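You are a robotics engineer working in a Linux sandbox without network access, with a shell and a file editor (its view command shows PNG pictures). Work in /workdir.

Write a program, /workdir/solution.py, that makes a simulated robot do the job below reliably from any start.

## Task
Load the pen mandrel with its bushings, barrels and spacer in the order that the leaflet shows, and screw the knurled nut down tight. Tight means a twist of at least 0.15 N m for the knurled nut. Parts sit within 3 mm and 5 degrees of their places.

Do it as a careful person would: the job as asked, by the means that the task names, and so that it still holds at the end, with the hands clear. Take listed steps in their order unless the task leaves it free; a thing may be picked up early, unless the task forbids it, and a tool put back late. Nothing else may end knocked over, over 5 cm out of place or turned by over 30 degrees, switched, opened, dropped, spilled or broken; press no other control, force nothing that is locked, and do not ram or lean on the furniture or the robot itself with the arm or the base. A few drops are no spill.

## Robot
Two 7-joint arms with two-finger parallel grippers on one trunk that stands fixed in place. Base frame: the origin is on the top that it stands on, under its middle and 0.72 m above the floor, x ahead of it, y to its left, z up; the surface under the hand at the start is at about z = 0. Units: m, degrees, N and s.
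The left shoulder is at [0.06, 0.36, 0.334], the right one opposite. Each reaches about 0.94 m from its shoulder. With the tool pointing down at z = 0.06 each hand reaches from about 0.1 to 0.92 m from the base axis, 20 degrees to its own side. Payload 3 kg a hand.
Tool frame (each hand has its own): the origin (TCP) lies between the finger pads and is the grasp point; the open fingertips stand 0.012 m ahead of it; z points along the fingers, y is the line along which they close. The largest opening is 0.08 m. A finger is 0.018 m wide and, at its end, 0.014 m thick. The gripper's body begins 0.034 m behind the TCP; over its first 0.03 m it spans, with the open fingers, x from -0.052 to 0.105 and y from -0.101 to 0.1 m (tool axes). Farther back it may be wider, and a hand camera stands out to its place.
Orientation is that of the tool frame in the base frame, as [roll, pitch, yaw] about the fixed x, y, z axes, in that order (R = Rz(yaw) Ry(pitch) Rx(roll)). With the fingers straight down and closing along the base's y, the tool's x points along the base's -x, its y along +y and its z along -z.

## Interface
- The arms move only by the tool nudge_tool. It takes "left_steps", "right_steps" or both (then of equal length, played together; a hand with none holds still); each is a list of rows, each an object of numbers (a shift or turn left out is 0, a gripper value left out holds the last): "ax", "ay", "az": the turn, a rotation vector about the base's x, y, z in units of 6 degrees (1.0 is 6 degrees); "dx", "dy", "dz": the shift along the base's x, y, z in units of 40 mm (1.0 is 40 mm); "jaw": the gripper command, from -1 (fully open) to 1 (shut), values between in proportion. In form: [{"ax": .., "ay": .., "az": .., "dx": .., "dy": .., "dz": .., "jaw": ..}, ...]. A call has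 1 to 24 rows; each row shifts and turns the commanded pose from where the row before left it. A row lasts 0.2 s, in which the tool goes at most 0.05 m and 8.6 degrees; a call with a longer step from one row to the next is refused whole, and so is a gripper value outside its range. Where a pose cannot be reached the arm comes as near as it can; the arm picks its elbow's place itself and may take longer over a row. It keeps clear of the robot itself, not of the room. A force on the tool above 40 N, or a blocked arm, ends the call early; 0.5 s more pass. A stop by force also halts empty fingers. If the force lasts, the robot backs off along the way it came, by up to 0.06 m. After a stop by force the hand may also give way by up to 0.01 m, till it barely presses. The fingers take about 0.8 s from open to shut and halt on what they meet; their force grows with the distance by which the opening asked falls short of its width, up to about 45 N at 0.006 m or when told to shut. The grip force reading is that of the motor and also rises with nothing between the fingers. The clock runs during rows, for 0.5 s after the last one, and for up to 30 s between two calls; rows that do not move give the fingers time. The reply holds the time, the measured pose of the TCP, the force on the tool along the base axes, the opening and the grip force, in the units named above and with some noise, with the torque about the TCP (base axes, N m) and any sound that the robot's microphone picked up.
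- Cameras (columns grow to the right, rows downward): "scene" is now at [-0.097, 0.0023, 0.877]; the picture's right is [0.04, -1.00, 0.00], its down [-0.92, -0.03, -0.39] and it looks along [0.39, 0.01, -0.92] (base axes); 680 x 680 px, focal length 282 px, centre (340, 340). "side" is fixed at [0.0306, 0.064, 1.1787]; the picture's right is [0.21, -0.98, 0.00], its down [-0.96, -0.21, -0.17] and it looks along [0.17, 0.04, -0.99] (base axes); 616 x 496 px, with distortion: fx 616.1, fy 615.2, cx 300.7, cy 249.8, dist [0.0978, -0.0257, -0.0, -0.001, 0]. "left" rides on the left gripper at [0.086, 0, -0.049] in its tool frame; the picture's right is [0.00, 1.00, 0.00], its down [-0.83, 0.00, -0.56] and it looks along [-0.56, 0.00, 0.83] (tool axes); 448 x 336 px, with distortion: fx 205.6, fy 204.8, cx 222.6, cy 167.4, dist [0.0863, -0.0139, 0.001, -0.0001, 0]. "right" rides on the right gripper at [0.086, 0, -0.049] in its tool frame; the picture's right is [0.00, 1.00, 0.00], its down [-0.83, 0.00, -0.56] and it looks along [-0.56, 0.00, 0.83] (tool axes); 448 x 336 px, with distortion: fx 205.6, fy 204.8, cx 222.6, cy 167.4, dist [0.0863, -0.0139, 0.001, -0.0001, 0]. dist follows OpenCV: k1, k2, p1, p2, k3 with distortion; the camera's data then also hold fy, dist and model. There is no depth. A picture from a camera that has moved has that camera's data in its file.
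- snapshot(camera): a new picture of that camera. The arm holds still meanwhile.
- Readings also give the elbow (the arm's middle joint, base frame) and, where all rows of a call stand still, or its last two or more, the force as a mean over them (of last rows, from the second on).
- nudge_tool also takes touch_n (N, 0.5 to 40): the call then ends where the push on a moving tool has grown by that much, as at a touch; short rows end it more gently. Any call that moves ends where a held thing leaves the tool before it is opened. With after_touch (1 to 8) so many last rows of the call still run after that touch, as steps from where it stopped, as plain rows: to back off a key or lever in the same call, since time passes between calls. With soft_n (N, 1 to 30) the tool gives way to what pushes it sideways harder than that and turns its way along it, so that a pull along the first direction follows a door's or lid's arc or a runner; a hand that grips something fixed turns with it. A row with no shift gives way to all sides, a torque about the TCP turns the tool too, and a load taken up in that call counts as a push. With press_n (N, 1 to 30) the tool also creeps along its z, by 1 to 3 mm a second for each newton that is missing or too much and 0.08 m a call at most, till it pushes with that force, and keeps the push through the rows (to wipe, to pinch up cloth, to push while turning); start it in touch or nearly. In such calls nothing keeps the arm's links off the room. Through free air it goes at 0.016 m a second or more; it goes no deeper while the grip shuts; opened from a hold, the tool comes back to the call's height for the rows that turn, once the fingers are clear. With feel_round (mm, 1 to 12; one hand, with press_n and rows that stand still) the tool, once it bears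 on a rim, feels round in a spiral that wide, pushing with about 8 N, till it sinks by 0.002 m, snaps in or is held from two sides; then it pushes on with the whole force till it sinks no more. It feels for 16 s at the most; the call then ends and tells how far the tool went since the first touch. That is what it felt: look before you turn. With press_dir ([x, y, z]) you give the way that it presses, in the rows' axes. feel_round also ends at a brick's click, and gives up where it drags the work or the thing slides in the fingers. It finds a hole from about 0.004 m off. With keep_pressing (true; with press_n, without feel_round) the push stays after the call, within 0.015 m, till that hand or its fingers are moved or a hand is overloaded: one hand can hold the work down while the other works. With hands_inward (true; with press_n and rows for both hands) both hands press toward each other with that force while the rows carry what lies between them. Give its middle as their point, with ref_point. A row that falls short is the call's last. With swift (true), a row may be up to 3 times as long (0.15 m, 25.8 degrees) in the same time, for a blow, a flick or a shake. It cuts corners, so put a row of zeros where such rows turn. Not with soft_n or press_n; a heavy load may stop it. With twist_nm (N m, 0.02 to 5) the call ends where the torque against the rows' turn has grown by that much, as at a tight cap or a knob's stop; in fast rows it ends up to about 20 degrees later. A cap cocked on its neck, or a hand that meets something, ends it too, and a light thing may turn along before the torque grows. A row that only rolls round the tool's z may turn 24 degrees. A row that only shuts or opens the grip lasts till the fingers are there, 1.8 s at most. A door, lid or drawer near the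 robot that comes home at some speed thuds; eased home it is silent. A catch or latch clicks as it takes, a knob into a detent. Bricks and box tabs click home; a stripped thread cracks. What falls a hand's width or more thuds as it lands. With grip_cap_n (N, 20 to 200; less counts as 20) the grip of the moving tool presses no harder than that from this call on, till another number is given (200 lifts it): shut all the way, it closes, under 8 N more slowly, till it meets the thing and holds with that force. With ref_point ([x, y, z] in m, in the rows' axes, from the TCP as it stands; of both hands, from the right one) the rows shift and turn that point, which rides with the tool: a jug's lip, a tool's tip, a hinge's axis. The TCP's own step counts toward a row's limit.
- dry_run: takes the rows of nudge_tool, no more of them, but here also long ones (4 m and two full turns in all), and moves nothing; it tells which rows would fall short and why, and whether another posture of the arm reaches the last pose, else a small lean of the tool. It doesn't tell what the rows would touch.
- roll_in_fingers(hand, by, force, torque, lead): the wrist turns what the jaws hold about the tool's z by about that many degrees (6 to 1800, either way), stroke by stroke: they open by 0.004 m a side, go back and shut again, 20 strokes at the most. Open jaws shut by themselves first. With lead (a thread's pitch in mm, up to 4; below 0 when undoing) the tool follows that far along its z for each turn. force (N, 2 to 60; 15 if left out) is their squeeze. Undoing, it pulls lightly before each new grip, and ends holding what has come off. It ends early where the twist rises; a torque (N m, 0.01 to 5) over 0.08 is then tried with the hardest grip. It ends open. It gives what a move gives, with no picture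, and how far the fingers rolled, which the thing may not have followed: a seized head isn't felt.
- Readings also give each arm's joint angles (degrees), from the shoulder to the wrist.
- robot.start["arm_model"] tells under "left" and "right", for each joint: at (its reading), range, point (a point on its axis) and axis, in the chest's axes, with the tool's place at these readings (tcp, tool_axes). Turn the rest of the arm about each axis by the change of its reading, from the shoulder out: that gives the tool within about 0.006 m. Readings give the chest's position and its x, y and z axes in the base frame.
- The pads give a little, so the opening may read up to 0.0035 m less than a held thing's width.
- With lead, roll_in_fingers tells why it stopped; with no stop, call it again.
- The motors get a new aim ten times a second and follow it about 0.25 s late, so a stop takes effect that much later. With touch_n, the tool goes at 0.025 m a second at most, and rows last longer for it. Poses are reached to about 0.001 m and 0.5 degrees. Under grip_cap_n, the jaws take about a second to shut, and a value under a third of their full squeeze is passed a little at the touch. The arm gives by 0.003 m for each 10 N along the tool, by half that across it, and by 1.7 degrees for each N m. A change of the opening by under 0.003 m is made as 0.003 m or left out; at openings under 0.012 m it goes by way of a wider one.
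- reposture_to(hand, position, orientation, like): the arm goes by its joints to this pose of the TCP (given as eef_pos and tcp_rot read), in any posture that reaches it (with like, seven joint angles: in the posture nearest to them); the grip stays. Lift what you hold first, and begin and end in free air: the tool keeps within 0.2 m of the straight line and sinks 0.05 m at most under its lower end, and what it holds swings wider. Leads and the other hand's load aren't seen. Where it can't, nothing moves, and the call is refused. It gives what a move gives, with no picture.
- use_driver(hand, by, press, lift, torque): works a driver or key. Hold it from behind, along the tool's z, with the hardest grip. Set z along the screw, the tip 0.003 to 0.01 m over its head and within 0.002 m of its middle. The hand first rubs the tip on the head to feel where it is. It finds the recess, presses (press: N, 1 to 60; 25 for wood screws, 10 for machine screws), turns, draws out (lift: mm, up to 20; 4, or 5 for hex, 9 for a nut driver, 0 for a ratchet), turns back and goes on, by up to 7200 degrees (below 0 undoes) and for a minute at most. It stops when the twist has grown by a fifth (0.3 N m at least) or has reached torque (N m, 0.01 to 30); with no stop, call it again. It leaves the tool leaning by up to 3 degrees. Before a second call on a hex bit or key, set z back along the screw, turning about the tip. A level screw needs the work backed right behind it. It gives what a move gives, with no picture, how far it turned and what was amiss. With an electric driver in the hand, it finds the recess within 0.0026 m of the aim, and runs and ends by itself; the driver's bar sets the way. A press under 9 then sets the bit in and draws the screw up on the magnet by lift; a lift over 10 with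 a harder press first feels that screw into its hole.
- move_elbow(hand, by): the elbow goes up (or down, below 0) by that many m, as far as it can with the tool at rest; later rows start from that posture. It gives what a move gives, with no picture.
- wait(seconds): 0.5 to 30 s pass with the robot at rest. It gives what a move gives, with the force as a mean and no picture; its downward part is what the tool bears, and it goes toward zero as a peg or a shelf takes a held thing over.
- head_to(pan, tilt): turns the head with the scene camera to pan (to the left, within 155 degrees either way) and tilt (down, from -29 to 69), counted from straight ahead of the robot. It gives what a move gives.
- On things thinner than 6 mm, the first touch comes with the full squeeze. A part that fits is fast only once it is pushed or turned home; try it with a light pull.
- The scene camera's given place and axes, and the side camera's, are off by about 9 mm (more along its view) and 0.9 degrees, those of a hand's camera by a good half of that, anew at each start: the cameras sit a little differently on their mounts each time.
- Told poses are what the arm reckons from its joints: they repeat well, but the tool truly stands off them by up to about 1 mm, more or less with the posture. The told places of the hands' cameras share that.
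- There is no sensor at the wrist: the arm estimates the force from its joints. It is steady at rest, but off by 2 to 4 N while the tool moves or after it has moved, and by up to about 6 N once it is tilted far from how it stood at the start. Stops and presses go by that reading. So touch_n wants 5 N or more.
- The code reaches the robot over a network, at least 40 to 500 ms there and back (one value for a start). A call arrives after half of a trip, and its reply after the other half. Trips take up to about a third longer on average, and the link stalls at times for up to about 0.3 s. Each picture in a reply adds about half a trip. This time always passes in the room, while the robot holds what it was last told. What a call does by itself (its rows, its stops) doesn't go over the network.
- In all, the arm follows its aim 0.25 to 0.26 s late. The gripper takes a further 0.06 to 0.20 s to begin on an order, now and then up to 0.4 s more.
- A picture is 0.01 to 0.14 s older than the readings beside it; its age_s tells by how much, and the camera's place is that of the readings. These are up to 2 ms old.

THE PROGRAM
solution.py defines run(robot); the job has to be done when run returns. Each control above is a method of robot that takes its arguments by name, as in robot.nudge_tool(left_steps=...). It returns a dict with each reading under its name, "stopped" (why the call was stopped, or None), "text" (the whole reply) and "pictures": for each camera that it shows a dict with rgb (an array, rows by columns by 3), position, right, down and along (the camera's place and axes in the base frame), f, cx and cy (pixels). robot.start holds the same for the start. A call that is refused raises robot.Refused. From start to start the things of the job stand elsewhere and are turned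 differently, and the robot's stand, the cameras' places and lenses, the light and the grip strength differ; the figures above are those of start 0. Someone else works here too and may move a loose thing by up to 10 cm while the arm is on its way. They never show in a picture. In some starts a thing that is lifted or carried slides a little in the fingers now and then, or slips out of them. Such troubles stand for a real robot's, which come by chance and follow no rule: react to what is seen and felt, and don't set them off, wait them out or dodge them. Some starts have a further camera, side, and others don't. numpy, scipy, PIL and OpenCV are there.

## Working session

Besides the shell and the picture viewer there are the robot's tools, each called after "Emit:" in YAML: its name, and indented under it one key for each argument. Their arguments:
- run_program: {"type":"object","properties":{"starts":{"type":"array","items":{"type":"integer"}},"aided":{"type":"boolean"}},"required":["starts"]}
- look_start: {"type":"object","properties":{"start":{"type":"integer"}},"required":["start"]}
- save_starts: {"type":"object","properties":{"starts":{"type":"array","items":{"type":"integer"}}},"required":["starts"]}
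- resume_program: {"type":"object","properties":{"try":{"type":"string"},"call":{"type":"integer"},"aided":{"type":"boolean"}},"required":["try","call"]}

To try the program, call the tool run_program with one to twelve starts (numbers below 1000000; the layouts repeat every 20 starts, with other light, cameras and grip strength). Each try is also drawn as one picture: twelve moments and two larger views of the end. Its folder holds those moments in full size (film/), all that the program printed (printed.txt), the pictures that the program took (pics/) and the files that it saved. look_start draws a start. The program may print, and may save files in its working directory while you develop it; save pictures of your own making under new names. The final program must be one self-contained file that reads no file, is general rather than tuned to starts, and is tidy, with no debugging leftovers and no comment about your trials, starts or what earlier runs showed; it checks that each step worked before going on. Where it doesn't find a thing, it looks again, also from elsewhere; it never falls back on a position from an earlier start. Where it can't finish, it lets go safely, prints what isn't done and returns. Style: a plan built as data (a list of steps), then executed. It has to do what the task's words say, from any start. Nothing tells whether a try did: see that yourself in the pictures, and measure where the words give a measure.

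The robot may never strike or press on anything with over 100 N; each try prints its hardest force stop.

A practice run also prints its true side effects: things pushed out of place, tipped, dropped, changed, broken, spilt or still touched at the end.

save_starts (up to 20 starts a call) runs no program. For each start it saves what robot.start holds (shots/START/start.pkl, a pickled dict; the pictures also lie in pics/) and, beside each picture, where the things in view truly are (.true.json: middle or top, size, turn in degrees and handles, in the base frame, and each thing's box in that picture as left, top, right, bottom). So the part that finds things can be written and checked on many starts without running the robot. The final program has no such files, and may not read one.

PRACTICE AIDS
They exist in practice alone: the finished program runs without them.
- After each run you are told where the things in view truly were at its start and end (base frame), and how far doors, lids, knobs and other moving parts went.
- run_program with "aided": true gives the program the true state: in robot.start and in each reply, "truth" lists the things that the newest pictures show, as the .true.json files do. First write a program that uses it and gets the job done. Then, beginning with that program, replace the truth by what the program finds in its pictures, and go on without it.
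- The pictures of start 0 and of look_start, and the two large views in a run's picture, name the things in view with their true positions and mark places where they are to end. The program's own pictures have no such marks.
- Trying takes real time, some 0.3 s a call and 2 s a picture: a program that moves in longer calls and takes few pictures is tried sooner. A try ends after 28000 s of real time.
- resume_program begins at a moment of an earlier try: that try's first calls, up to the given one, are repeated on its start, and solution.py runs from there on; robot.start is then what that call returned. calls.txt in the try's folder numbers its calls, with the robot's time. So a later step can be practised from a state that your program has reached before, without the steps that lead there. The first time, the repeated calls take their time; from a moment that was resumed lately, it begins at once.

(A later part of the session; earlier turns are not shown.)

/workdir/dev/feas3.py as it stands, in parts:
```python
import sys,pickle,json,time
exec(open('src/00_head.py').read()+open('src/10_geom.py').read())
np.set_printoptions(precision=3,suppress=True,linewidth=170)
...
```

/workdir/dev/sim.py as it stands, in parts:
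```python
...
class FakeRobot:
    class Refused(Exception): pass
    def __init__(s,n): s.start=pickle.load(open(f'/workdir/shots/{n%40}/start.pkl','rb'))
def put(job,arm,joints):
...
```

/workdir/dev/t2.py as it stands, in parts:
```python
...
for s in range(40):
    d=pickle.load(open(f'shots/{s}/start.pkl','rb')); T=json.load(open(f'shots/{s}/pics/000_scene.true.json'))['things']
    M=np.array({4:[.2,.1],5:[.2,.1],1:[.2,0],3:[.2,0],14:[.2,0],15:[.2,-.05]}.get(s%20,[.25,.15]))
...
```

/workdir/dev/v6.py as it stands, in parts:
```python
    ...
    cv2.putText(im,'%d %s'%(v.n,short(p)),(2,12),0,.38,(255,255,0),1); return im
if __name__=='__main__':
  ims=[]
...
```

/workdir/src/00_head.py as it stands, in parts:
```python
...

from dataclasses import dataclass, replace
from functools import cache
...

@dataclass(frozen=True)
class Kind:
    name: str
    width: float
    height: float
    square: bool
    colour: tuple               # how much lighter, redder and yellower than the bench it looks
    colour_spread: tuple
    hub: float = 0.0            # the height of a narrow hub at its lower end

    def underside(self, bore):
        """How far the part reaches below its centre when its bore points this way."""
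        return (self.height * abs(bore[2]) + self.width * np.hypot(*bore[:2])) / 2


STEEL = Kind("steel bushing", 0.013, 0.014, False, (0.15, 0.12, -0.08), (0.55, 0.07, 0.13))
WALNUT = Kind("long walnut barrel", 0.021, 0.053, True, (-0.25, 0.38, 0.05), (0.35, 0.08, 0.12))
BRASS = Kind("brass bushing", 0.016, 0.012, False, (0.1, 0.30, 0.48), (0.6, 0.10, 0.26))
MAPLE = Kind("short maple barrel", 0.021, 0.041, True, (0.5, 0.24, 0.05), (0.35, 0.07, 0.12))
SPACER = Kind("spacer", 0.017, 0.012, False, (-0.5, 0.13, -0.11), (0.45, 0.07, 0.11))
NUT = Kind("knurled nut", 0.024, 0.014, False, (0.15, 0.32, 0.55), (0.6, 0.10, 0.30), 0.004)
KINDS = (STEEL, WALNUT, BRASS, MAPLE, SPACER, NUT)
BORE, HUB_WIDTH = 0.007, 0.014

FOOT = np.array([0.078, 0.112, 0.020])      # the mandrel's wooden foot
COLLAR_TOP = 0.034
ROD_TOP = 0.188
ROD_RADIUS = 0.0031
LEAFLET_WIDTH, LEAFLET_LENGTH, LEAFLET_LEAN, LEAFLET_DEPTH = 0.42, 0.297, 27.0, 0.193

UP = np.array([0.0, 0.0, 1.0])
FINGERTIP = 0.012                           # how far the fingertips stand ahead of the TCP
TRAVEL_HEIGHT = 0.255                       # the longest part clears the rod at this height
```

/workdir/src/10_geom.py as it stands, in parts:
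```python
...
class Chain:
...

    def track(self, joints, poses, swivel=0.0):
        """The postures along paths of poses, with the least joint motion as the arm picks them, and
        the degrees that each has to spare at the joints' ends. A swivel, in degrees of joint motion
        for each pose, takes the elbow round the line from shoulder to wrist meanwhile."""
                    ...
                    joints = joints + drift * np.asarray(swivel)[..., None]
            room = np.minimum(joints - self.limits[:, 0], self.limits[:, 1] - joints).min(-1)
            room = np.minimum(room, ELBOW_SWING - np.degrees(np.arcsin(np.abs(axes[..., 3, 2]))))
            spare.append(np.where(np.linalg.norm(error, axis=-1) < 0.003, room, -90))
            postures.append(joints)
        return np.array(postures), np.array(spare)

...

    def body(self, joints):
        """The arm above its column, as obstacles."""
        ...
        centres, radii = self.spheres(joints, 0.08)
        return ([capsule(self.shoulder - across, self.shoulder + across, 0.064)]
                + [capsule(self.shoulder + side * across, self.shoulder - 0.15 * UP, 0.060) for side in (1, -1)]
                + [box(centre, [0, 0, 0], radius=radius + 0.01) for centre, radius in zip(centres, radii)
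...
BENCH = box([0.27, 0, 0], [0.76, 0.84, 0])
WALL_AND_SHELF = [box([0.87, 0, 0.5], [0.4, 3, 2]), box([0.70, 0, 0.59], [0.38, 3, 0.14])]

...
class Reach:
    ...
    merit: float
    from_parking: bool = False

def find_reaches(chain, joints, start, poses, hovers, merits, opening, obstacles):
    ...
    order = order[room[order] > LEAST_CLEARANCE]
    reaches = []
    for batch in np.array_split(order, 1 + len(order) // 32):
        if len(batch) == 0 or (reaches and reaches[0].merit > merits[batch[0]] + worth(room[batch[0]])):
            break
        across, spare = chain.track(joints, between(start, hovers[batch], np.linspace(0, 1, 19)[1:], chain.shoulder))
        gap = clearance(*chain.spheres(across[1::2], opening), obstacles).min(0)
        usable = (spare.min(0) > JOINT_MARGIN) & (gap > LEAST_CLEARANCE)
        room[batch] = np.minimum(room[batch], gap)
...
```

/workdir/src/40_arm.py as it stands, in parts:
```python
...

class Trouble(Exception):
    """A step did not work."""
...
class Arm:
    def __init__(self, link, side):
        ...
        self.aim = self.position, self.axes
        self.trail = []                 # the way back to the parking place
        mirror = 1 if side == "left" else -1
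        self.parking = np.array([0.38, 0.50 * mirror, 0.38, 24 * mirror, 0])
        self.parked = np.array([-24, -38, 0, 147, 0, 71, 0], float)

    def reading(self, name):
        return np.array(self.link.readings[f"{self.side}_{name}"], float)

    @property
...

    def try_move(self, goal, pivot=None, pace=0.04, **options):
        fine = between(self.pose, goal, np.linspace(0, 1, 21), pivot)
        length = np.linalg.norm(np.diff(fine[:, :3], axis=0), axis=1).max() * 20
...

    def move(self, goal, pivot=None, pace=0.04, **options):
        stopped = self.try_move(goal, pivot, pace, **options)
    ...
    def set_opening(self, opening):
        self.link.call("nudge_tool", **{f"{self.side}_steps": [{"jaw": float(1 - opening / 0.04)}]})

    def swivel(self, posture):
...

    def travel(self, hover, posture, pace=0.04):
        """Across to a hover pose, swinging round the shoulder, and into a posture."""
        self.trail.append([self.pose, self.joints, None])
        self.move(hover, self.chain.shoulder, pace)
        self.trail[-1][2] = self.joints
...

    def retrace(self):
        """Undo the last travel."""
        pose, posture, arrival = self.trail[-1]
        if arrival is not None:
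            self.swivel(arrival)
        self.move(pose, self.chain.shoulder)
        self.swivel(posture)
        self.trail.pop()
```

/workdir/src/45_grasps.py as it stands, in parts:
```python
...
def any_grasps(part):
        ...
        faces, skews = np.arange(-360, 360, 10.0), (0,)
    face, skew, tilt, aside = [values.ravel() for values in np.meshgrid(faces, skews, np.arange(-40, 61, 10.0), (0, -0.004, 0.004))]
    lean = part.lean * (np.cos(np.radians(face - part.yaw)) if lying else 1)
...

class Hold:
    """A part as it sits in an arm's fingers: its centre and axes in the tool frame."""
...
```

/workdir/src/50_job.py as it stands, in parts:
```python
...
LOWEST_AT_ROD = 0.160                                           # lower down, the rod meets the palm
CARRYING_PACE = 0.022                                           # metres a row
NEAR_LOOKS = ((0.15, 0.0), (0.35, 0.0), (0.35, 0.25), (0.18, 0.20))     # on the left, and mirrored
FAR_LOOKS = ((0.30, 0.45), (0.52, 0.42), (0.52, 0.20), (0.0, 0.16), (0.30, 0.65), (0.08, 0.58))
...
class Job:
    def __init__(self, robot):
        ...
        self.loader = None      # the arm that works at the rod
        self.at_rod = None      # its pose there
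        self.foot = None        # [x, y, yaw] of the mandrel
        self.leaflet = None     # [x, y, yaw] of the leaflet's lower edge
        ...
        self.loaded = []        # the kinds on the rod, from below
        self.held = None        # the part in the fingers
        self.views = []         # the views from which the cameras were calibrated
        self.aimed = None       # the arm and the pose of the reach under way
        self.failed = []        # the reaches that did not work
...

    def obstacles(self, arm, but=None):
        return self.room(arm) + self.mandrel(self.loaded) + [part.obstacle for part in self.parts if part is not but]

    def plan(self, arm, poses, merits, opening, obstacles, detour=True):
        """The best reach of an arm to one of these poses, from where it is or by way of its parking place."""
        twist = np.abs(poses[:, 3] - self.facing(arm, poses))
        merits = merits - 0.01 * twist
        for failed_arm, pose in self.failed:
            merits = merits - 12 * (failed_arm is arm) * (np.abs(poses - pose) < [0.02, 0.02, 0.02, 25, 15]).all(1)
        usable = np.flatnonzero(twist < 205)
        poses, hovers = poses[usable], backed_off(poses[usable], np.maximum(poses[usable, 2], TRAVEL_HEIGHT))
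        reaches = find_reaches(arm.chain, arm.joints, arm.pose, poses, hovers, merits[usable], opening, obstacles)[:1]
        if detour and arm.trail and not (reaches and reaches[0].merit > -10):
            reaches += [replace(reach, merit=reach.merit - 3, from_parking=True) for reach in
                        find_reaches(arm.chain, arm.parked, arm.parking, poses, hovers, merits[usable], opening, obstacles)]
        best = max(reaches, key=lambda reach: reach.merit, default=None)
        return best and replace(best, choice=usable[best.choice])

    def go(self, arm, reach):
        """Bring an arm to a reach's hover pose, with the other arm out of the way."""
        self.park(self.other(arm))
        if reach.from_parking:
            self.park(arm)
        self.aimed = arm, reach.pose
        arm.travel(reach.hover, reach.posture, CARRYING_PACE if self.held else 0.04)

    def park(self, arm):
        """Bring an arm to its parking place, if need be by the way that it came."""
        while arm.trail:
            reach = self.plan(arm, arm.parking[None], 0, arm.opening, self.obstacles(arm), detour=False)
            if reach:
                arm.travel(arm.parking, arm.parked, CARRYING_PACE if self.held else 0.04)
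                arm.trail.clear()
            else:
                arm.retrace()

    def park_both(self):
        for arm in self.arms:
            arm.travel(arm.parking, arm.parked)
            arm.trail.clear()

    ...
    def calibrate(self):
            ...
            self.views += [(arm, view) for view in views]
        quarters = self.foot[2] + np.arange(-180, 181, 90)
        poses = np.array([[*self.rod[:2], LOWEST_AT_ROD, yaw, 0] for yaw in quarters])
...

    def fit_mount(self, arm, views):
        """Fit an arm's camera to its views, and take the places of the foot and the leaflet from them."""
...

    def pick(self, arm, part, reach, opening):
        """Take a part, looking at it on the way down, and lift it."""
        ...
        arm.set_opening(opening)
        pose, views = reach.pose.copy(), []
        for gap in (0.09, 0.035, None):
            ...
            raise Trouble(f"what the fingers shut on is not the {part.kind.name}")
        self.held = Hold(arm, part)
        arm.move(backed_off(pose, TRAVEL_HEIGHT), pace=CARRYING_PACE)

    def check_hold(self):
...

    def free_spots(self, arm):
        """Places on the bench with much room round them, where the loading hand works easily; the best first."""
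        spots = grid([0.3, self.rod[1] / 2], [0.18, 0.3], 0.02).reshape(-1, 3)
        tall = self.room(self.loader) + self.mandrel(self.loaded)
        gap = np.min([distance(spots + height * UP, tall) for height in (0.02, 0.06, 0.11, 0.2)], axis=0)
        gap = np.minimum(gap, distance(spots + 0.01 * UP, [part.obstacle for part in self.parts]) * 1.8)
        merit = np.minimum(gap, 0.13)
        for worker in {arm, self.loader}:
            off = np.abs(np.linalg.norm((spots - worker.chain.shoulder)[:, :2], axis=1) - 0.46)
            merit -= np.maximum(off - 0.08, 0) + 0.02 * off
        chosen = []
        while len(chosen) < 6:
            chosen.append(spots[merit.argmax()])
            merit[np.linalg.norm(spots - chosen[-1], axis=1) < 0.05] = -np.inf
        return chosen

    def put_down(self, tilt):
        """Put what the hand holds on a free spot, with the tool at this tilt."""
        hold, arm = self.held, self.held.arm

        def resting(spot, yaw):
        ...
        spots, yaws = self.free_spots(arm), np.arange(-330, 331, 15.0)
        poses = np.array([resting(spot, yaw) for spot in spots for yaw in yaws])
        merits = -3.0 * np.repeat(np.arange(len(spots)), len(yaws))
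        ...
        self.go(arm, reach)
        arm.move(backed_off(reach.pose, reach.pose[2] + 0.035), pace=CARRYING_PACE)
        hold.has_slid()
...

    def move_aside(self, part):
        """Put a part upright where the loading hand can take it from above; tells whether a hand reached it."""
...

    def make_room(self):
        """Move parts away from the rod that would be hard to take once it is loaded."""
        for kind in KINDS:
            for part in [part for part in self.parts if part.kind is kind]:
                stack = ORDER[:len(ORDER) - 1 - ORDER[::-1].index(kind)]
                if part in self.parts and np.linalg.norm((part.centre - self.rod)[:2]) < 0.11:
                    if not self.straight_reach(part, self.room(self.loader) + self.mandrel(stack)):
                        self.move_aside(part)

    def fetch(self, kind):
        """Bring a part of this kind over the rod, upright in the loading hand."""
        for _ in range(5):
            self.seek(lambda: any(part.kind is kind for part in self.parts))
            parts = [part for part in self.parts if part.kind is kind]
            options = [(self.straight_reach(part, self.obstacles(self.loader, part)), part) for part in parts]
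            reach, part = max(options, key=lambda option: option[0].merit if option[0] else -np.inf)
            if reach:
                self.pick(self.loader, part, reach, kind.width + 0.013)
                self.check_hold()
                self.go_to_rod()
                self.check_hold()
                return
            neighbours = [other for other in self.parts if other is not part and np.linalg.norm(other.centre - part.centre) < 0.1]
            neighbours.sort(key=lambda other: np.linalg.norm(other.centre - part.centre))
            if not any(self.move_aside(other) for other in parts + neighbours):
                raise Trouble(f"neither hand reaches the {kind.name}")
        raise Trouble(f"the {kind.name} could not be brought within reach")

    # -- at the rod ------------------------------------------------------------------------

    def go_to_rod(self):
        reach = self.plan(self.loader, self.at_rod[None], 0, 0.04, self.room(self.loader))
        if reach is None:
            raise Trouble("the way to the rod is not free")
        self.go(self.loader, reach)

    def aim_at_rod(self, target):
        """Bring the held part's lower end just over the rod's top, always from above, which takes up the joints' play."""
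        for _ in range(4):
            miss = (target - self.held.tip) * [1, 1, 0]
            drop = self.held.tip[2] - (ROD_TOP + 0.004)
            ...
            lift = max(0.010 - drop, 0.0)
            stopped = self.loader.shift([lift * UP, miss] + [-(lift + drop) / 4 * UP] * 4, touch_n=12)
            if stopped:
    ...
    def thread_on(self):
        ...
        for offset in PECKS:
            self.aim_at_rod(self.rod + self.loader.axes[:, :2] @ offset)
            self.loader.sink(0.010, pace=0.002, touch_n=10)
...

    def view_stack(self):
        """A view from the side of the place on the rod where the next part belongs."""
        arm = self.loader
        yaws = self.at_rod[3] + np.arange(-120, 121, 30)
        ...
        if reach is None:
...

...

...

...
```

```bash
cd /workdir && cat > dev/ed.py <<'E'
def sub(f,a,b):
    f={'h':'src/00_head.py','g':'src/10_geom.py','v':'src/20_view.py','s':'src/25_scene.py','c':'src/27_calib.py','p':'src/30_parts.py','a':'src/40_arm.py','r':'src/45_grasps.py','j':'src/50_job.py'}.get(f,f)
    f='/workdir/'+f; s=open(f).read(); assert s.count(a)==1,(f,s.count(a),a); open(f,'w').write(s.replace(a,b))
def cut(f,a,z,b):
    """replace from the start of a up to (not including) z"""
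    f={'h':'src/00_head.py','g':'src/10_geom.py','v':'src/20_view.py','s':'src/25_scene.py','c':'src/27_calib.py','p':'src/30_parts.py','a':'src/40_arm.py','r':'src/45_grasps.py','j':'src/50_job.py'}.get(f,f)
    f='/workdir/'+f; s=open(f).read(); assert s.count(a)==1,(f,s.count(a),a); i=s.index(a); j=s.index(z,i+1) if z else len(s); open(f,'w').write(s[:i]+b+s[j:])
E
python - <<'E'
import sys; sys.path.insert(0,'dev')
from ed import *
sub('g',"WALL_AND_SHELF = [box([0.87, 0, 0.5], [0.4, 3, 2]), box([0.70, 0, 0.59], [0.38, 3, 0.14])]",
"WALL_AND_SHELF = [box([0.87, 0, 0.5], [0.4, 3, 2]), box([0.70, 0, 0.615], [0.38, 3, 0.09]),\n                  box([0.70, 0, 0.52], [0.24, 3, 0.12])]")
sub('g','''    def body(self, joints):''','''    def keep_out(self):
        """The zone round the column that the robot keeps its arms out of."""
        return capsule(self.shoulder * [1, 1, 0], self.shoulder * [1, 1, 0.5], 0.098)

    def body(self, joints):''')
sub('g',"capsule(self.shoulder - across, self.shoulder + across, 0.064)]","capsule(self.shoulder - across, self.shoulder + across, 0.080)]")
sub('g',"self.shoulder - 0.15 * UP, 0.060)","self.shoulder - 0.15 * UP, 0.070)")
sub('g',"    from_parking: bool = False","    detour: bool = False")
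cut('g',"        across, spare = chain.track(joints, between(start","        usable = (spare","""        across, spare = chain.track(joints, between(start, hovers[batch], fractions, chain.shoulder))
        spare = spare + np.outer(fading, max(JOINT_MARGIN + 2 - chain.spare(joints), 0))
        gap = clearance(*chain.spheres(across[1::2], opening), obstacles)
        gap = (gap + np.outer(fading[1::2], max(0.01 - clearance(*chain.spheres(joints, opening), obstacles), 0))).min(0)
""")
sub('g',"    reaches = []\n","""    reaches, fractions = [], np.linspace(0, 1, 19)[1:]
    fading = np.clip(1.5 - 3 * fractions, 0, 1)     # what is lacking at the start is excused for a while
""")
cut('g',"            room = np.minimum(joints - self.limits[:, 0]","            postures.append","""            spare.append(np.where(np.linalg.norm(error, axis=-1) < 0.003, self.spare(joints, axes), -90))
""")
sub('g','''    def track(self, joints, poses, swivel=0.0):''','''    def spare(self, joints, axes=None):
        """The degrees that a posture has to spare at the joints' ends and in the elbow's swing."""
        axes = self.forward(joints)[3] if axes is None else axes
        room = np.minimum(joints - self.limits[:, 0], self.limits[:, 1] - joints).min(-1)
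        return np.minimum(room, ELBOW_SWING - np.degrees(np.arcsin(np.abs(axes[..., 3, 2]))))

    def track(self, joints, poses, swivel=0.0):''')
sub('g',"the degrees that each has to spare at the joints' ends. A swivel,","the degrees that each has to spare. A swivel,")
sub('a','''        self.parked = np.array([-24, -38, 0, 147, 0, 71, 0], float)
''','''        self.parked = np.array([-24, -38, 0, 147, 0, 71, 0], float)
        self.midway = np.array([0.33, 0.05 * mirror, TRAVEL_HEIGHT, -49 * mirror, 0])    # where detours lead
        way = between(self.parking, self.midway, np.linspace(0, 1, 12), self.chain.shoulder)
        self.midway_posture = self.chain.track(self.parked, way)[0][-1]
''')
sub('a','''        self.link.call("nudge_tool", **{f"{self.side}_steps": [{"jaw": float(1 - opening / 0.04)}]})
''','''        for _ in range(3):
            if not self.link.call("nudge_tool", **{f"{self.side}_steps": [{"jaw": float(1 - opening / 0.04)}]})["stopped"]:
                return
            self.aim = self.position, self.axes
''')
cut('a','''    def retrace(self):''',None,'''    def retrace(self):
        """Undo the last travel."""
        pose, posture, arrival = self.trail[-1]
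        if arrival is not None:
            with suppress(Trouble):
                self.swivel(arrival)
        self.move(pose, self.chain.shoulder, self.pace)
        self.trail.pop()
        self.swivel(posture)
''')
sub('a',"    def travel(self, hover, posture, pace=0.04):","    def travel(self, hover, posture):")
sub('a',"        self.move(hover, self.chain.shoulder, pace)","        self.move(hover, self.chain.shoulder)")
sub('a',"self.move(pose, self.chain.shoulder, self.pace)","self.move(pose, self.chain.shoulder)")
sub('a',"    def try_move(self, goal, pivot=None, pace=0.04, **options):\n","    def try_move(self, goal, pivot=None, pace=None, **options):\n        pace = pace or self.pace\n")
sub('a',"    def move(self, goal, pivot=None, pace=0.04, **options):","    def move(self, goal, pivot=None, pace=None, **options):")
sub('a',"        self.trail = []  ","        self.pace = EMPTY_PACE\n        self.trail = []  ")
sub('a','''class Trouble(Exception):''','''EMPTY_PACE, CARRYING_PACE = 0.04, 0.022     # metres a row


class Trouble(Exception):''')
sub('h',"from dataclasses import","from contextlib import suppress\nfrom dataclasses import")
sub('j',"CARRYING_PACE = 0.022                                           # metres a row\n","")
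cut('j',"    def plan(self","    def park_both",'''    def plan(self, arm, poses, merits, opening, obstacles, detour=True):
        """The best reach of an arm to one of these poses, directly or by a detour."""
        twist = np.abs(poses[:, 3] - self.facing(arm, poses))
        merits = merits - 0.01 * twist
        for failed_arm, pose in self.failed:
            merits = merits - 12 * (failed_arm is arm) * (np.abs(poses - pose) < [0.02, 0.02, 0.02, 25, 15]).all(1)
        usable = np.flatnonzero(twist < 205)
        poses = poses[usable]
        task = (poses, backed_off(poses, np.maximum(poses[:, 2], TRAVEL_HEIGHT)), merits[usable], opening,
                obstacles + [each.chain.keep_out() for each in self.arms])
        reaches = find_reaches(arm.chain, arm.joints, arm.pose, *task)[:1]
        if detour and not (reaches and reaches[0].merit > -10):
            reaches += [replace(reach, merit=reach.merit - 3, detour=True)
                        for reach in find_reaches(arm.chain, arm.midway_posture, arm.midway, *task)]
        best = max(reaches, key=lambda reach: reach.merit, default=None)
        return best and replace(best, choice=usable[best.choice])

    def go(self, arm, reach):
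        """Bring an arm to a reach's hover pose, with the other arm out of the way."""
        self.park(self.other(arm))
        if reach.detour:
            self.withdraw(arm, arm.midway, arm.midway_posture)
        self.aimed = arm, reach.pose
        arm.travel(reach.hover, reach.posture)

    def withdraw(self, arm, pose, posture):
        """Bring an arm to a pose in the open, if need be by the way that it came."""
        while arm.trail and not self.plan(arm, pose[None], 0, arm.opening, self.obstacles(arm), detour=False):
            arm.retrace()
        arm.travel(pose, posture)

    def park(self, arm):
        if arm.trail:
            self.withdraw(arm, arm.parking, arm.parked)
            arm.trail.clear()

''')
sub('j',"        self.held = Hold(arm, part)\n        arm.move(backed_off(pose, TRAVEL_HEIGHT), pace=CARRYING_PACE)","        self.held, arm.pace = Hold(arm, part), CARRYING_PACE\n        arm.move(backed_off(pose, TRAVEL_HEIGHT))")
sub('j',"reach.pose[2] + 0.035), pace=CARRYING_PACE)","reach.pose[2] + 0.035))")
sub('j',"TRAVEL_HEIGHT), pace=CARRYING_PACE)\n        if self.held:","TRAVEL_HEIGHT))\n        if self.held:")
sub('j',"        self.held = None\n\n    def move_aside","        self.held.arm.pace, self.held = EMPTY_PACE, None\n\n    def move_aside")
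cut('j',"    def free_spots","    def put_down",'''    def free_spots(self, arm):
        """Places on the bench with much room round them, from which the loading hand can take a part."""
        spots = grid([0.29, self.rod[1] / 2], [0.16, 0.3], 0.02).reshape(-1, 3)
        tall = self.room(self.loader) + self.mandrel(ORDER)
        gap = np.min([distance(spots + height * UP, tall) for height in (0.02, 0.06, 0.11, 0.2)], axis=0)
        gap = np.minimum(gap, distance(spots + 0.01 * UP, [part.obstacle for part in self.parts]) * 1.8)
        merit = np.minimum(gap, 0.13) - 0.05 * np.linalg.norm(spots - self.rod, axis=1)
        for worker in {arm, self.loader}:
            off = np.abs(np.linalg.norm((spots - worker.chain.shoulder)[:, :2], axis=1) - 0.46)
            merit -= np.maximum(off - 0.08, 0) + 0.02 * off
        chosen = []
        for _ in range(20):
            spot = spots[merit.argmax()]
            merit[np.linalg.norm(spots - spot, axis=1) < 0.045] = -np.inf
            trial = Part(NUT, spot + NUT.height / 2 * UP)
            if len(chosen) < 4 and self.straight_reach(trial, grown(tall + [part.obstacle for part in self.parts], 0.008)):
                chosen.append(spot)
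        return chosen

''')
sub('j',"        poses = np.array([resting(spot, yaw) for spot in spots for yaw in yaws])","        poses = np.reshape([resting(spot, yaw) for spot in spots for yaw in yaws], (-1, 5))")
sub('r',"np.arange(-40, 61, 10.0)","np.r_[-40:-20:5, -20:61:10.0]")
E
cat > dev/t11.py <<'E'
from sim import *
import json
"""planner-only walk through a layout"""
def setup(s):
    job=Job(FakeRobot(s)); T=json.load(open(f'shots/{s}/pics/000_scene.true.json'))['things']
    job.foot=np.array({4:[.2,.1,0],5:[.2,.1,0],1:[.2,0,0],3:[.2,0,0],14:[.2,0,0],15:[.2,-.05,0]}.get(s%20,[.25,.15,0]))
    allT=[t for k in (s%20,s%20+20) for f in glob.glob(f'shots/{k}/pics/*.true.json') for t in json.load(open(f))['things']]
    L=[x for x in allT if 'leaflet' in x['name']]; L=L[0] if L else dict(centre=[.594,.052,0] if s==0 else [.56,.15,0],yaw=-93)
    job.leaflet=np.r_[(np.array(L['centre'])-heading(L['yaw']+90)*.0945)[:2],L['yaw']+90]
    P=[]
    for p in true_parts(allT):
        if not any(np.linalg.norm(p.centre-q.centre)<.01 for q in P): P.append(p)
    job.parts=P
    job.loader=min(job.arms,key=lambda arm: abs(np.linalg.norm((job.rod-arm.chain.shoulder)[:2])-0.48))
    for a in job.arms: put(job,a,a.parked)
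    return job
if __name__=='__main__':
  for s in map(int,sys.argv[1:]):
    job=setup(s); out=[]; t0=time.time()
    for k in ORDER:
        c=[p for p in job.parts if p.kind is k]
        if not c: out.append(k.name[:5]+':?'); job.loaded.append(k); continue
        opts=[(job.straight_reach(p,job.obstacles(job.loader,p)),p) for p in c]
        r,p=max(opts,key=lambda o:o[0].merit if o[0] else -99)
        if r: out.append('%s:ok%d'%(k.name.split()[-2 if k.square else 0][:5],r.merit)); job.parts.remove(p)
        else:
            g=any_grasps(p); o=[(job.plan(a,g.poses,g.merits,g.opening,job.obstacles(a,p)),a) for a in job.arms]
            txt=' '.join('%s%d/t%d/g%d'%(a.side[0],r.merit,r.pose[4],r.clearance*1e3) if r else a.side[0]+'-' for r,a in o)
            job.parts.remove(p); o=[(r.merit+3*(a is job.loader),a) for r,a in o if r]
            n=len(job.free_spots(max(o,key=lambda x:x[0])[1])) if o else -1
            out.append('%s%s:[%s s%d]'%(k.name.split()[-2 if k.square else 0][:5],p.centre[:2].round(2),txt,n))
        job.loaded.append(k)
    print(s,job.loader.side,' '.join(out),'%ds'%(time.time()-t0),flush=True)
E
export OMP_NUM_THREADS=1; (python dev/t11.py 0 1 2 3 4 5 6 7 8 9 > /tmp/a.txt 2>&1 & python dev/t11.py 10 11 12 13 14 15 16 17 18 19 > /tmp/b.txt 2>&1; wait); cat /tmp/a.txt /tmp/b.txt
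```

```text
0 right steel:ok-1 walnu[ 0.13 -0.17]:[l-1/t-10/g36 r-6/t30/g30 s4] brass:ok-17 maple[0.12 0.26]:[l- r-44/t-30/g3 s4] steel:ok-6 space:ok0 knurl:ok-3 7s
1 left steel:ok-7 walnu:ok-1 brass[ 0.21 -0.11]:[l-3/t20/g32 r-3/t10/g28 s4] maple[0.15 0.2 ]:[l-6/t40/g26 r-3/t-20/g35 s4] steel:ok-10 space[ 0.14 -0.18]:[l-7/t-20/g20 r-5/t30/g30 s4] knurl:ok0 16s
2 right steel:ok0 walnu[ 0.14 -0.1 ]:[l-2/t10/g32 r-6/t30/g41 s4] brass:ok-5 maple[0.2  0.16]:[l- r- s-1] steel:ok-4 space:ok0 knurl:ok-4 6s
3 right steel:ok-2 walnu[ 0.12 -0.22]:[l-7/t-25/g20 r-8/t50/g23 s4] brass:ok-21 maple[0.15 0.26]:[l-17/t60/g12 r-14/t-35/g14 s4] steel[ 0.28 -0.19]:[l0/t0/g42 r-2/t20/g37 s4] space:ok-13 knurl[ 0.11 -0.07]:[l-12/t-10/g10 r-28/t-20/g8 s4] 26s
4 right steel:ok-2 walnu:ok-9 brass:ok-2 maple[0.19 0.21]:[l-22/t60/g12 r-19/t0/g7 s4] steel[0.3  0.17]:[l-1/t10/g35 r-2/t20/g37 s4] space:ok-5 knurl:ok0 14s
5 right steel:ok-10 walnu[ 0.07 -0.07]:[l-18/t-40/g15 r-20/t40/g15 s4] brass[0.17 0.19]:[l-31/t50/g7 r-23/t10/g8 s4] maple[0.13 0.27]:[l- r- s-1] steel[0.13 0.04]:[l-11/t-10/g13 r-30/t-10/g9 s4] space[ 0.14 -0.13]:[l0/t0/g45 r-5/t30/g27 s4] knurl:ok-12 20s
6 right steel:ok-11 walnu:ok-2 brass[0.12 0.18]:[l-38/t30/g4 r-9/t-10/g13 s4] maple:ok-17 steel[0.1 0.1]:[l-9/t20/g21 r-5/t20/g29 s4] space:ok-3 knurl:ok-1 9s
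7 right steel[0.37 0.22]:[l0/t0/g38 r-2/t10/g30 s4] walnu:ok0 brass[0.36 0.33]:[l-1/t10/g34 r-4/t10/g25 s4] maple[0.27 0.35]:[l-5/t30/g38 r-4/t-25/g29 s4] steel[ 0.26 -0.16]:[l0/t0/g45 r-2/t20/g39 s4] space:ok-6 knurl:ok-1 25s
8 right steel:ok-2 walnu:ok-10 brass:ok-15 maple:ok-9 steel[0.24 0.24]:[l-23/t40/g11 r-24/t20/g7 s4] space:ok-1 knurl:ok0 8s
9 right steel:ok-1 walnu:ok-18 brass:ok-11 maple:ok-8 steel[0.19 0.16]:[l- r- s-1] space[0.26 0.3 ]:[l-6/t30/g30 r-6/t-20/g21 s4] knurl:ok-5 8s
10 right steel:ok0 walnu[0.16 0.14]:[l-15/t30/g22 r-9/t0/g20 s4] brass[0.23 0.28]:[l-16/t30/g9 r-13/t-20/g11 s4] maple[0.28 0.34]:[l-4/t30/g31 r-9/t-25/g22 s4] steel[ 0.19 -0.15]:[l0/t0/g39 r-3/t20/g40 s4] space[0.06 0.1 ]:[l-26/t40/g8 r-24/t30/g8 s4] knurl:ok-6 27s
11 right steel:ok-19 walnu[ 0.1  -0.12]:[l-4/t0/g26 r-19/t50/g26 s4] brass[0.28 0.34]:[l-14/t40/g14 r-12/t-10/g10 s4] maple[0.31 0.38]:[l-3/t20/g50 r-7/t-20/g19 s4] steel[0.28 0.24]:[l-16/t40/g14 r-17/t-20/g8 s4] space:ok-3 knurl[0.12 0.06]:[l-6/t20/g21 r-7/t-20/g22 s4] 29s
12 right steel:ok-5 walnu:ok-2 brass:ok-12 maple[0.13 0.12]:[l-11/t20/g18 r-10/t20/g13 s4] steel:ok-2 space[0.15 0.21]:[l-36/t40/g3 r-9/t-10/g12 s4] knurl:ok-4 10s
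13 right steel:ok0 walnu:ok-1 brass[0.3  0.23]:[l-9/t40/g19 r-10/t-20/g14 s4] maple:ok-5 steel[0.26 0.46]:[l-3/t30/g30 r-15/t40/g11 s4] space[0.16 0.01]:[l-3/t-10/g36 r-5/t-20/g26 s4] knurl:ok-10 17s
14 right steel:ok-8 walnu:ok-16 brass:ok0 maple[ 0.19 -0.17]:[l-3/t0/g21 r-5/t30/g31 s4] steel[0.13 0.02]:[l- r- s-1] space[ 0.18 -0.3 ]:[l-17/t-25/g8 r-23/t50/g7 s4] knurl[ 0.14 -0.11]:[l-7/t10/g18 r-13/t20/g9 s4] 26s
15 left steel:ok-4 walnu:ok0 brass:ok-4 maple[0.2  0.11]:[l-3/t20/g46 r-1/t10/g39 s4] steel:ok-17 space:ok-2 knurl:ok-11 7s
16 right steel:ok-10 walnu:ok-9 brass:ok0 maple[0.18 0.32]:[l-17/t60/g12 r-23/t-35/g8 s4] steel[0.28 0.24]:[l-12/t40/g18 r-13/t-20/g9 s4] space:ok0 knurl:ok-5 14s
17 right steel:ok-11 walnu:ok-9 brass:ok-6 maple:ok-14 steel[0.15 0.01]:[l-3/t-10/g35 r-5/t-20/g26 s4] space:ok0 knurl[ 0.19 -0.1 ]:[l0/t0/g45 r-2/t20/g37 s4] 12s
18 right steel:ok-3 walnu:ok-3 brass[0.26 0.24]:[l-23/t40/g11 r-25/t20/g8 s4] maple[0.33 0.36]:[l-2/t20/g46 r-3/t-20/g33 s4] steel:ok-8 space:ok-3 knurl:ok0 12s
19 right steel:ok-3 walnu[ 0.21 -0.15]:[l-1/t0/g32 r-4/t20/g33 s4] brass:ok0 maple[0.15 0.06]:[l-4/t-10/g36 r-4/t-20/g28 s4] steel[0.18 0.23]:[l- r-9/t-10/g13 s4] space:ok-11 knurl:ok-2 12s
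```

```bash
cd /workdir && cat > dev/t12.py <<'E'
from t11 import *
for s,k,xy in ((0,MAPLE,(.124,.26)),(5,MAPLE,(.13,.27)),(2,MAPLE,(.2,.16)),(9,STEEL,(.19,.16)),(14,STEEL,(.13,.02))):
    job=setup(s); p=min(job.parts,key=lambda p:np.linalg.norm(p.centre[:2]-xy))
    if s in(0,5): job.loaded=list(ORDER[:3]); job.parts=[q for q in job.parts if q.kind not in (WALNUT,BRASS)]
    print('==',s,p.kind.name,p.centre,p.yaw,'limits',job.arms[1].chain.limits[[3,5,6]].tolist() if s==0 else '')
    yaw,tilt,aside=[v.ravel() for v in np.meshgrid(np.arange(-360,360,7.5),np.arange(-50,81,5.),(0,-.004,.004,-.008,.008) if k.square else (0,-.004,.004))]
    pl=p.centre+heading(yaw)*aside[:,None]; pl[:,2]=np.maximum(k.height-.006 if k.square else 0,lowest_tcp(tilt))
    poses=np.c_[pl,yaw,tilt]; op=k.width*(1.32 if k.square else 1)+.012; hand=gripper_spheres(op)
    for a in job.arms:
        obs=job.obstacles(a,p)+[x.chain.keep_out() for x in job.arms]
        room=clearance(poses[:,None,:3]+hand[:,:3]@np.swapaxes(tool_axes(poses),-1,-2),hand[:,3],obs); i=room.argmax()
        r=job.plan(a,poses,-.02*abs(tilt)-300*abs(aside),op,job.obstacles(a,p))
        print('  ',a.side,'hand room %.1f at'%(room[i]*1e3),poses[i,3:],aside[i],'n',(room>.003).sum(),'| plan',r and (r.pose[3:],aside[r.choice],round(r.clearance*1e3,1),round(r.merit)),flush=True)
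E
OMP_NUM_THREADS=1 python dev/t12.py
```

```text
== 0 short maple barrel [0.124 0.26  0.021] -130.0 limits [[6.0, 174.0], [-33.0, 179.0], [-209.0, 119.0]]
   left hand room 8.2 at [-262.5  -35. ] -0.008 n 54 | plan (array([-90.,  60.]), np.float64(0.008), np.float64(3.8), -33)
   right hand room 8.2 at [-262.5  -35. ] -0.008 n 54 | plan (array([120., -30.]), np.float64(-0.008), np.float64(8.2), -21)
== 5 short maple barrel [0.128 0.266 0.021] -136.0 limits 
   left hand room 9.2 at [-225.  -35.] -0.008 n 74 | plan None
   right hand room 9.2 at [-225.  -35.] -0.008 n 74 | plan (array([120., -30.]), np.float64(-0.008), np.float64(5.0), -33)
== 2 short maple barrel [0.2   0.159 0.021] -95.0 limits 
   left hand room 11.9 at [  0. -15.] -0.008 n 662 | plan (array([-112.5,   55. ]), np.float64(0.0), np.float64(3.3), -33)
   right hand room 11.9 at [  0. -15.] -0.008 n 656 | plan (array([195.,   0.]), np.float64(0.008), np.float64(5.1), -29)
== 9 steel bushing [0.192 0.162 0.007] 37.0 limits 
   left hand room 12.5 at [  0. -10.] -0.004 n 252 | plan None
   right hand room 12.5 at [  0. -10.] -0.004 n 252 | plan (array([-15.,  -5.]), np.float64(-0.004), np.float64(6.6), -26)
== 14 steel bushing [0.126 0.022 0.007] -123.0 limits 
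   left hand room 8.9 at [-172.5   -5. ] -0.004 n 24 | plan (array([-172.5,   -5. ]), np.float64(-0.004), np.float64(8.2), -18)
   right hand room 8.9 at [-172.5   -5. ] -0.004 n 24 | plan None
```

```bash
cd /workdir && python - <<'E'
import sys; sys.path.insert(0,'dev')
from ed import *
cut('r',"@dataclass\nclass Grasps:","class Hold:",'''@dataclass
class Grasps:
    """Ways to take a part: the hand's poses, the tilt at which each would put it down or on the
    rod, and whether it is fit for the rod."""
    poses: np.ndarray
    merits: np.ndarray
    tilts: np.ndarray
    for_rod: np.ndarray
    opening: float


def grasps_on(part, cramped):
    """Grasps at any tilt, and many more for a cramped place. On a fallen part, those that can stand
    it up again are preferred."""
    kind, lying = part.kind, part.lean == 90
    if lying or kind.square:
        faces = part.yaw + np.arange(-540, 541, 180 if lying else 90)
        skews = np.arange(-32, 33, 8) if cramped else (0, -12, 12)
    else:
        faces, skews = np.arange(-360, 360, 7.5 if cramped else 10.0), (0,)
    tilts = np.arange(-45, 66, 5.0) if cramped else np.arange(-40, 61, 10.0)
    asides = (0, -0.004, 0.004, -0.008, 0.008)[:1 + 2 * cramped * (1 + kind.square)]
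    face, skew, tilt, aside = [values.ravel() for values in np.meshgrid(faces, skews, tilts, asides)]

    lean = part.lean * (np.cos(np.radians(face - part.yaw)) if lying else 1)
    choices = np.stack([tilt - lean + turns * (360 if kind.hub else 180) for turns in (-1, 0, 1)])
    limited = np.clip(choices, np.minimum(tilt, -40 if kind.square else -30), np.maximum(tilt, 50))
    best = np.abs(choices - limited).argmin(0)[None]
    upright, put = np.take_along_axis(choices, best, 0)[0], np.take_along_axis(limited, best, 0)[0]
    useful = (np.abs(upright - put) <= 11) | ((part.lean == 180) & (np.abs(put - tilt) >= 80))
    for_rod = (np.abs(upright - put) < 1) & (np.abs(skew) < 20) & (np.abs(put) < 55)
    if kind.hub:
        for_rod &= (tilt == 0) & (aside == 0)

    top = part.axes[:, 2] * (np.sign(lean * (tilt - put)) if lying else np.ones_like(tilt))[:, None]
    places = part.centre + top * kind.square * (0.010 if lying else kind.height / 2 - 0.008)
    places = places + heading(face) * aside[:, None]
    places[:, 2] = np.maximum(places[:, 2], part.floor + lowest_tcp(tilt) + 0.004 * (part.floor > 0.01))
    merits = -0.12 * np.abs(tilt) - 0.3 * np.abs(skew) - 1000 * np.abs(aside) - 35 * ~useful
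    return Grasps(np.c_[places, face + skew, tilt], merits, np.where(useful, put, tilt), for_rod,
                  kind.width * (1.32 if kind.square else 1) + 0.012)


@dataclass
class Take:
    """How a part is to be taken, and at which tilt it then goes on the rod or the bench."""
    part: Part
    arm: Arm
    reach: Reach
    opening: float
    tilt: float
    for_rod: bool


''')
sub('j',"        self.at_rod = None      # its pose there\n","        self.at_rod = False     # whether a part has been brought over the rod and may be on it\n")
cut('j',"        quarters = self.foot[2] + np.arange(-180","    def fit_mount","\n")
cut('j',"    def pick(self","        pose, views = reach",'''    def best_take(self, part, for_rod, loaded=None):
        """The best way for either hand to take a part, if there is one; the rod is loaded as it is or as told."""
        best = None
        for cramped in (False, True):
            grasps = grasps_on(part, cramped)
            for arm in (self.loader, self.other(self.loader)):
                fit = grasps.for_rod & for_rod & (arm is self.loader)
                merits = grasps.merits - 12 * (for_rod & ~fit) - 3 * (arm is not self.loader)
                if best is None or best.reach.merit < merits.max():
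                    reach = self.plan(arm, grasps.poses, merits, grasps.opening, self.obstacles(arm, part, loaded))
                    if reach and (best is None or reach.merit > best.reach.merit):
                        best = Take(part, arm, reach, grasps.opening, grasps.tilts[reach.choice], fit[reach.choice])
            if best and best.reach.merit > -16 - 10 * for_rod:
                break
        return best

    def pick(self, take):
        """Take a part, looking at it on the way down, and lift it."""
        part, arm, reach, opening = take.part, take.arm, take.reach, take.opening
        self.go(arm, reach)
        arm.set_opening(opening)
''')
sub('j','''    def obstacles(self, arm, but=None):
        return self.room(arm) + self.mandrel(self.loaded) + [part.obstacle for part in self.parts if part is not but]
''','''    def obstacles(self, arm, but=None, loaded=None):
        parts = [part.obstacle for part in self.parts if part is not but]
        return self.room(arm) + self.mandrel(loaded or self.loaded) + parts
''')
sub('j','''            trial = Part(NUT, spot + NUT.height / 2 * UP)
            if len(chosen) < 4 and self.straight_reach(trial, grown(tall + [part.obstacle for part in self.parts], 0.008)):
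                chosen.append(spot)
        return chosen
''','''            poses = np.array([[*spot[:2], lowest_tcp(0), yaw, 0] for yaw in range(-240, 241, 20)])
            reach = self.plan(self.loader, poses, 0, 0.04, self.obstacles(self.loader, loaded=ORDER))
            chosen += [spot] if reach and reach.merit > -8 else []
            if len(chosen) == 4:
                break
        return chosen
''')
cut('j',"    def move_aside(self","    def aim_at_rod",'''    def make_room(self):
        """Move parts away from the rod that would be hard to take once it is loaded."""
        for kind in KINDS:
            stack = ORDER[:len(ORDER) - 1 - ORDER[::-1].index(kind)]
            near = [part for part in self.parts if part.kind is kind and np.linalg.norm((part.centre - self.rod)[:2]) < 0.11]
            for part in near[:1] if len(near) < 2 else near[1:]:
                later = self.best_take(part, False, stack)
                if later is None or later.reach.merit < -16:
                    now = self.best_take(part, False)
                    if now and (later is None or now.reach.merit > later.reach.merit + 4):
                        self.pick(now)
                        self.put_down(now.tilt)

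    def fetch(self, kind):
        """Bring a part of this kind over the rod, upright in the loading hand."""
        for _ in range(5):
            self.seek(lambda: any(part.kind is kind for part in self.parts))
            parts = [part for part in self.parts if part.kind is kind]
            takes = [self.best_take(part, True) for part in parts]
            if not any(takes):
                takes = [self.best_take(other, False) for other in self.parts if other not in parts
                         and any(np.linalg.norm(other.centre - part.centre) < 0.13 for part in parts)]
            if not any(takes):
                raise Trouble(f"neither hand reaches the {kind.name}")
            take = max(filter(None, takes), key=lambda take: take.reach.merit)
            self.pick(take)
            if take.for_rod and self.go_to_rod(take.tilt):
                return
            self.put_down(take.tilt)
        raise Trouble(f"the {kind.name} could not be brought within reach")

    # -- at the rod ------------------------------------------------------------------------

    def go_to_rod(self, tilt):
        """Carry the held part over the rod, square with the foot; tells whether there was a way."""
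        arm, hold = self.loader, self.held
        self.check_hold()
        yaws = self.foot[2] + np.arange(-360, 361, 90 if hold.kind.square else 15)
        poses = np.array([[*self.rod[:2], LOWEST_AT_ROD, yaw, tilt] for yaw in yaws])
        poses[:, :2] -= (tool_axes(poses) @ hold.centre)[:, :2]
        reach = self.plan(arm, poses, -0.03 * np.abs(yaws - self.facing(arm, self.rod)), 0.04, self.room(arm))
        if reach:
            self.at_rod = True
            self.go(arm, reach)
            self.check_hold()
        return bool(reach)

''')
sub('j',"self.aim_at_rod(self.rod + self.loader.axes[:, :2] @ offset)","self.aim_at_rod(self.rod + turn(UP, self.loader.pose[3])[:, :2] @ offset)")
sub('j',"            stopped = self.loader.shift([lift * UP, miss] + [-(lift + drop) / 4 * UP] * 4, touch_n=12)",
"            stopped = self.loader.shift([lift * UP] + [miss / 2] * 2 + [-(lift + drop) / 4 * UP] * 4, touch_n=12)")
cut('j',"    def view_stack(self)","    def recover",'''    def view_stack(self):
        """A view from the side of the place on the rod where the next part belongs."""
        arm = self.loader
        yaws = self.foot[2] + np.arange(-270, 271, 15)
        poses = np.array([[*(self.rod - 0.08 * heading(yaw))[:2], max(self.seat + 0.06, 0.11), yaw, 0] for yaw in yaws])
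        reach = self.plan(arm, poses, -0.03 * np.abs(yaws - self.facing(arm, self.rod)), 0.08, self.obstacles(arm))
        if reach is None:
            raise Trouble("there is no room to look at the rod")
        self.go(arm, reach)
        arm.set_opening(0.08)
        arm.move(reach.pose)
        view = self.look(arm)
        arm.move(reach.hover)
        return view

    def load(self, kind):
        arm = self.loader
        self.fetch(kind)
        self.thread_on()
        arm.sink(min(self.held.tip[2] - self.seat + 0.002, arm.position[2] - LOWEST_AT_ROD), pace=0.005, touch_n=12)
        print("   seat gap", self.held.tip[2] - self.seat)
        self.let_go()
        arm.sink(arm.position[2] - TRAVEL_HEIGHT, pace=0.03)
        self.view_stack()
        self.loaded.append(kind)
        self.at_rod = False

    def screw_down(self, kind):
        self.view_stack()
        self.fetch(kind)
        print("CHECKPOINT", repr(dict(foot=self.foot.tolist(), leaflet=self.leaflet.tolist(), side=self.loader.side, last_yaw=self.loader.last_yaw,
              mount=self.loader.mount.tolist(), bench=self.loader.bench.tolist(), centre=self.held.centre.tolist(), axes=self.held.axes.tolist(),
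              camera_place=self.loader.camera_place.tolist(), camera_axes=self.loader.camera_axes.tolist())))

''')
sub('j','''        if arm.position[2] < TRAVEL_HEIGHT - 0.005:
''','''        if self.at_rod and arm.position[2] < TRAVEL_HEIGHT - 0.005:
            arm.sink(arm.position[2] - TRAVEL_HEIGHT)
        if arm.position[2] < TRAVEL_HEIGHT - 0.005:
''')
sub('j',"for attempt in range(8):","for attempt in range(12):")
s=open('dev/t11.py').read()
s=s[:s.index("if __name__")]+'''if __name__=='__main__':
  def short(k): return k.name.split()[-2 if k.square else 0][:5]
  def txt(t): return '%s%s%d/t%d/g%d'%('' if t.for_rod else '*',t.arm.side[0],t.reach.merit,t.reach.pose[4],t.reach.clearance*1e3) if t else 'NONE'
  for s in map(int,sys.argv[1:]):
    job=setup(s); out=[]; t0=time.time(); state={}
    def pick(t): job.parts.remove(t.part); state['t']=t; out.append(short(t.part.kind)+':'+txt(t))
    def put_down(tilt):
        t=state['t']; sp=job.free_spots(t.arm); out.append('->%s(%d)'%(sp[0][:2].round(2),len(sp))); job.parts.append(Part(t.part.kind,sp[0]+t.part.kind.height/2*UP,20))
    job.pick,job.put_down,job.go_to_rod,job.seek=pick,put_down,lambda tilt:True,lambda f:None
    job.make_room(); out.append('|')
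    for k in ORDER:
        try: job.fetch(k)
        except Trouble as e: out.append('!!!'+str(e)); job.parts=[p for p in job.parts if p.kind is not k]
        job.loaded.append(k)
    print(s,job.loader.side,' '.join(out),'%ds'%(time.time()-t0),flush=True)
'''
open('dev/t11.py','w').write(s)
E
export OMP_NUM_THREADS=1; (python dev/t11.py 0 1 2 3 4 5 6 7 8 9 > /tmp/a.txt 2>&1 & python dev/t11.py 10 11 12 13 14 15 16 17 18 19 > /tmp/b.txt 2>&1; wait); cat /tmp/a.txt /tmp/b.txt
```

```text
0 right | steel:r-1/t0/g33 walnu:r-6/t30/g30 brass:r-3/t-10/g30 maple:r-34/t-30/g8 steel:r-6/t0/g22 space:r0/t0/g45 knurl:r-3/t0/g34 8s
1 left | steel:l-6/t10/g17 walnu:l-1/t0/g44 brass:l-3/t20/g32 maple:l-7/t40/g26 steel:l-3/t0/g20 space:l-7/t-20/g20 knurl:l0/t0/g45 6s
2 right maple:*r-37/t-5/g5 ->[ 0.35 -0.04](4) | steel:r0/t0/g34 walnu:r-6/t30/g41 brass:r-5/t0/g24 maple:r0/t0/g54 steel:r-4/t0/g19 space:r0/t0/g45 knurl:r-4/t0/g24 18s
3 right | steel:r-2/t0/g32 walnu:r-9/t50/g23 brass:r-3/t20/g30 maple:r-15/t-30/g13 steel:r-2/t20/g37 space:r-5/t-20/g26 knurl:*l-26/t-15/g13 ->[ 0.35 -0.1 ](4) knurl:r0/t0/g40 19s
4 right | steel:r-2/t0/g27 walnu:r-4/t-10/g26 brass:r-2/t0/g37 maple:r-19/t0/g7 steel:r-2/t20/g37 space:r-5/t0/g19 knurl:r0/t0/g37 6s
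5 right | steel:r-2/t10/g34 walnu:r-22/t40/g9 brass:r-23/t10/g8 maple:r-44/t-30/g3 steel:*l-25/t-10/g14 ->[ 0.33 -0.05](4) steel:r0/t0/g45 space:r-6/t30/g27 knurl:r-12/t0/g11 32s
6 right maple:*r-11/t0/g17 ->[ 0.35 -0.03](4) | steel:r-5/t20/g29 walnu:r-2/t0/g24 brass:r-5/t-10/g20 maple:r0/t0/g65 steel:r-4/t-10/g23 space:r-3/t0/g21 knurl:r-1/t0/g36 31s
7 right | steel:r-2/t20/g39 walnu:r0/t0/g50 brass:r-4/t10/g25 maple:r-6/t-30/g24 steel:r-3/t10/g29 space:r-6/t0/g21 knurl:r-1/t0/g35 6s
8 right | steel:r-2/t0/g29 walnu:r-3/t20/g35 brass:r-12/t10/g10 maple:r-6/t20/g19 steel:r-25/t20/g7 space:r-1/t0/g37 knurl:r0/t0/g43 34s
9 right steel:*r-27/t-5/g5 ->[ 0.29 -0.04](4) | steel:r0/t0/g41 walnu:r-2/t-10/g32 brass:r-7/t-20/g21 maple:r-4/t-20/g29 steel:r-1/t0/g31 space:r-6/t-20/g21 knurl:r-5/t0/g18 15s
10 right | steel:r0/t0/g45 walnu:r-9/t0/g20 brass:r-13/t-20/g11 maple:r-10/t-30/g24 steel:r-3/t20/g40 space:r-14/t35/g15 knurl:r-6/t0/g18 10s
11 right | steel:r-8/t30/g19 walnu:*l-19/t0/g26 ->[ 0.29 -0.04](4) walnu:r0/t0/g76 brass:r-13/t-10/g10 maple:r-7/t-20/g19 steel:r-18/t-20/g8 space:r-3/t-10/g29 knurl:*r-19/t-20/g22 ->[ 0.29 -0.04](4) knurl:r0/t0/g45 28s
12 right | steel:r-5/t0/g17 walnu:r-2/t10/g33 brass:r-5/t20/g22 maple:r-11/t20/g13 steel:r-2/t0/g31 space:r-9/t-10/g12 knurl:r-4/t0/g30 5s
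13 right | steel:r0/t0/g39 walnu:r0/t0/g33 brass:r-10/t-20/g14 maple:r-5/t0/g22 steel:r-16/t40/g11 space:r-5/t-20/g26 knurl:r-10/t0/g19 18s
14 right steel:*l-24/t-5/g8 ->[ 0.35 -0.06](4) | steel:r-1/t0/g36 walnu:r-3/t-10/g31 brass:r0/t0/g37 maple:r-6/t30/g31 steel:r-3/t20/g31 space:r-24/t50/g7 knurl:*l-22/t10/g18 ->[ 0.35 -0.06](4) knurl:r-1/t0/g40 21s
15 left | steel:l-4/t0/g26 walnu:l0/t0/g37 brass:l-4/t0/g19 maple:l-3/t20/g46 steel:l-5/t20/g25 space:l-1/t10/g44 knurl:l-11/t0/g9 7s
16 right | steel:r-9/t10/g13 walnu:r-2/t10/g33 brass:r0/t0/g34 maple:r-23/t-35/g10 steel:r-14/t-20/g9 space:r0/t0/g45 knurl:r-5/t0/g23 21s
17 right steel:*r-11/t0/g10 ->[ 0.35 -0.1 ](4) | steel:r0/t0/g34 walnu:r-5/t-10/g23 brass:r-2/t-10/g35 maple:r-12/t-10/g18 steel:r-5/t-20/g26 space:r0/t0/g45 knurl:*r-14/t10/g41 ->[ 0.35 -0.03](4) knurl:r0/t0/g45 21s
18 right | steel:r-1/t10/g36 walnu:r-3/t0/g29 brass:r-19/t15/g9 maple:r-3/t-20/g33 steel:r-2/t0/g37 space:r-3/t0/g25 knurl:r0/t0/g45 39s
19 right | steel:r-3/t0/g24 walnu:r-4/t20/g33 brass:r0/t0/g37 maple:r-5/t-20/g28 steel:r-9/t-10/g13 space:r-3/t10/g34 knurl:r-2/t0/g36 5s
```

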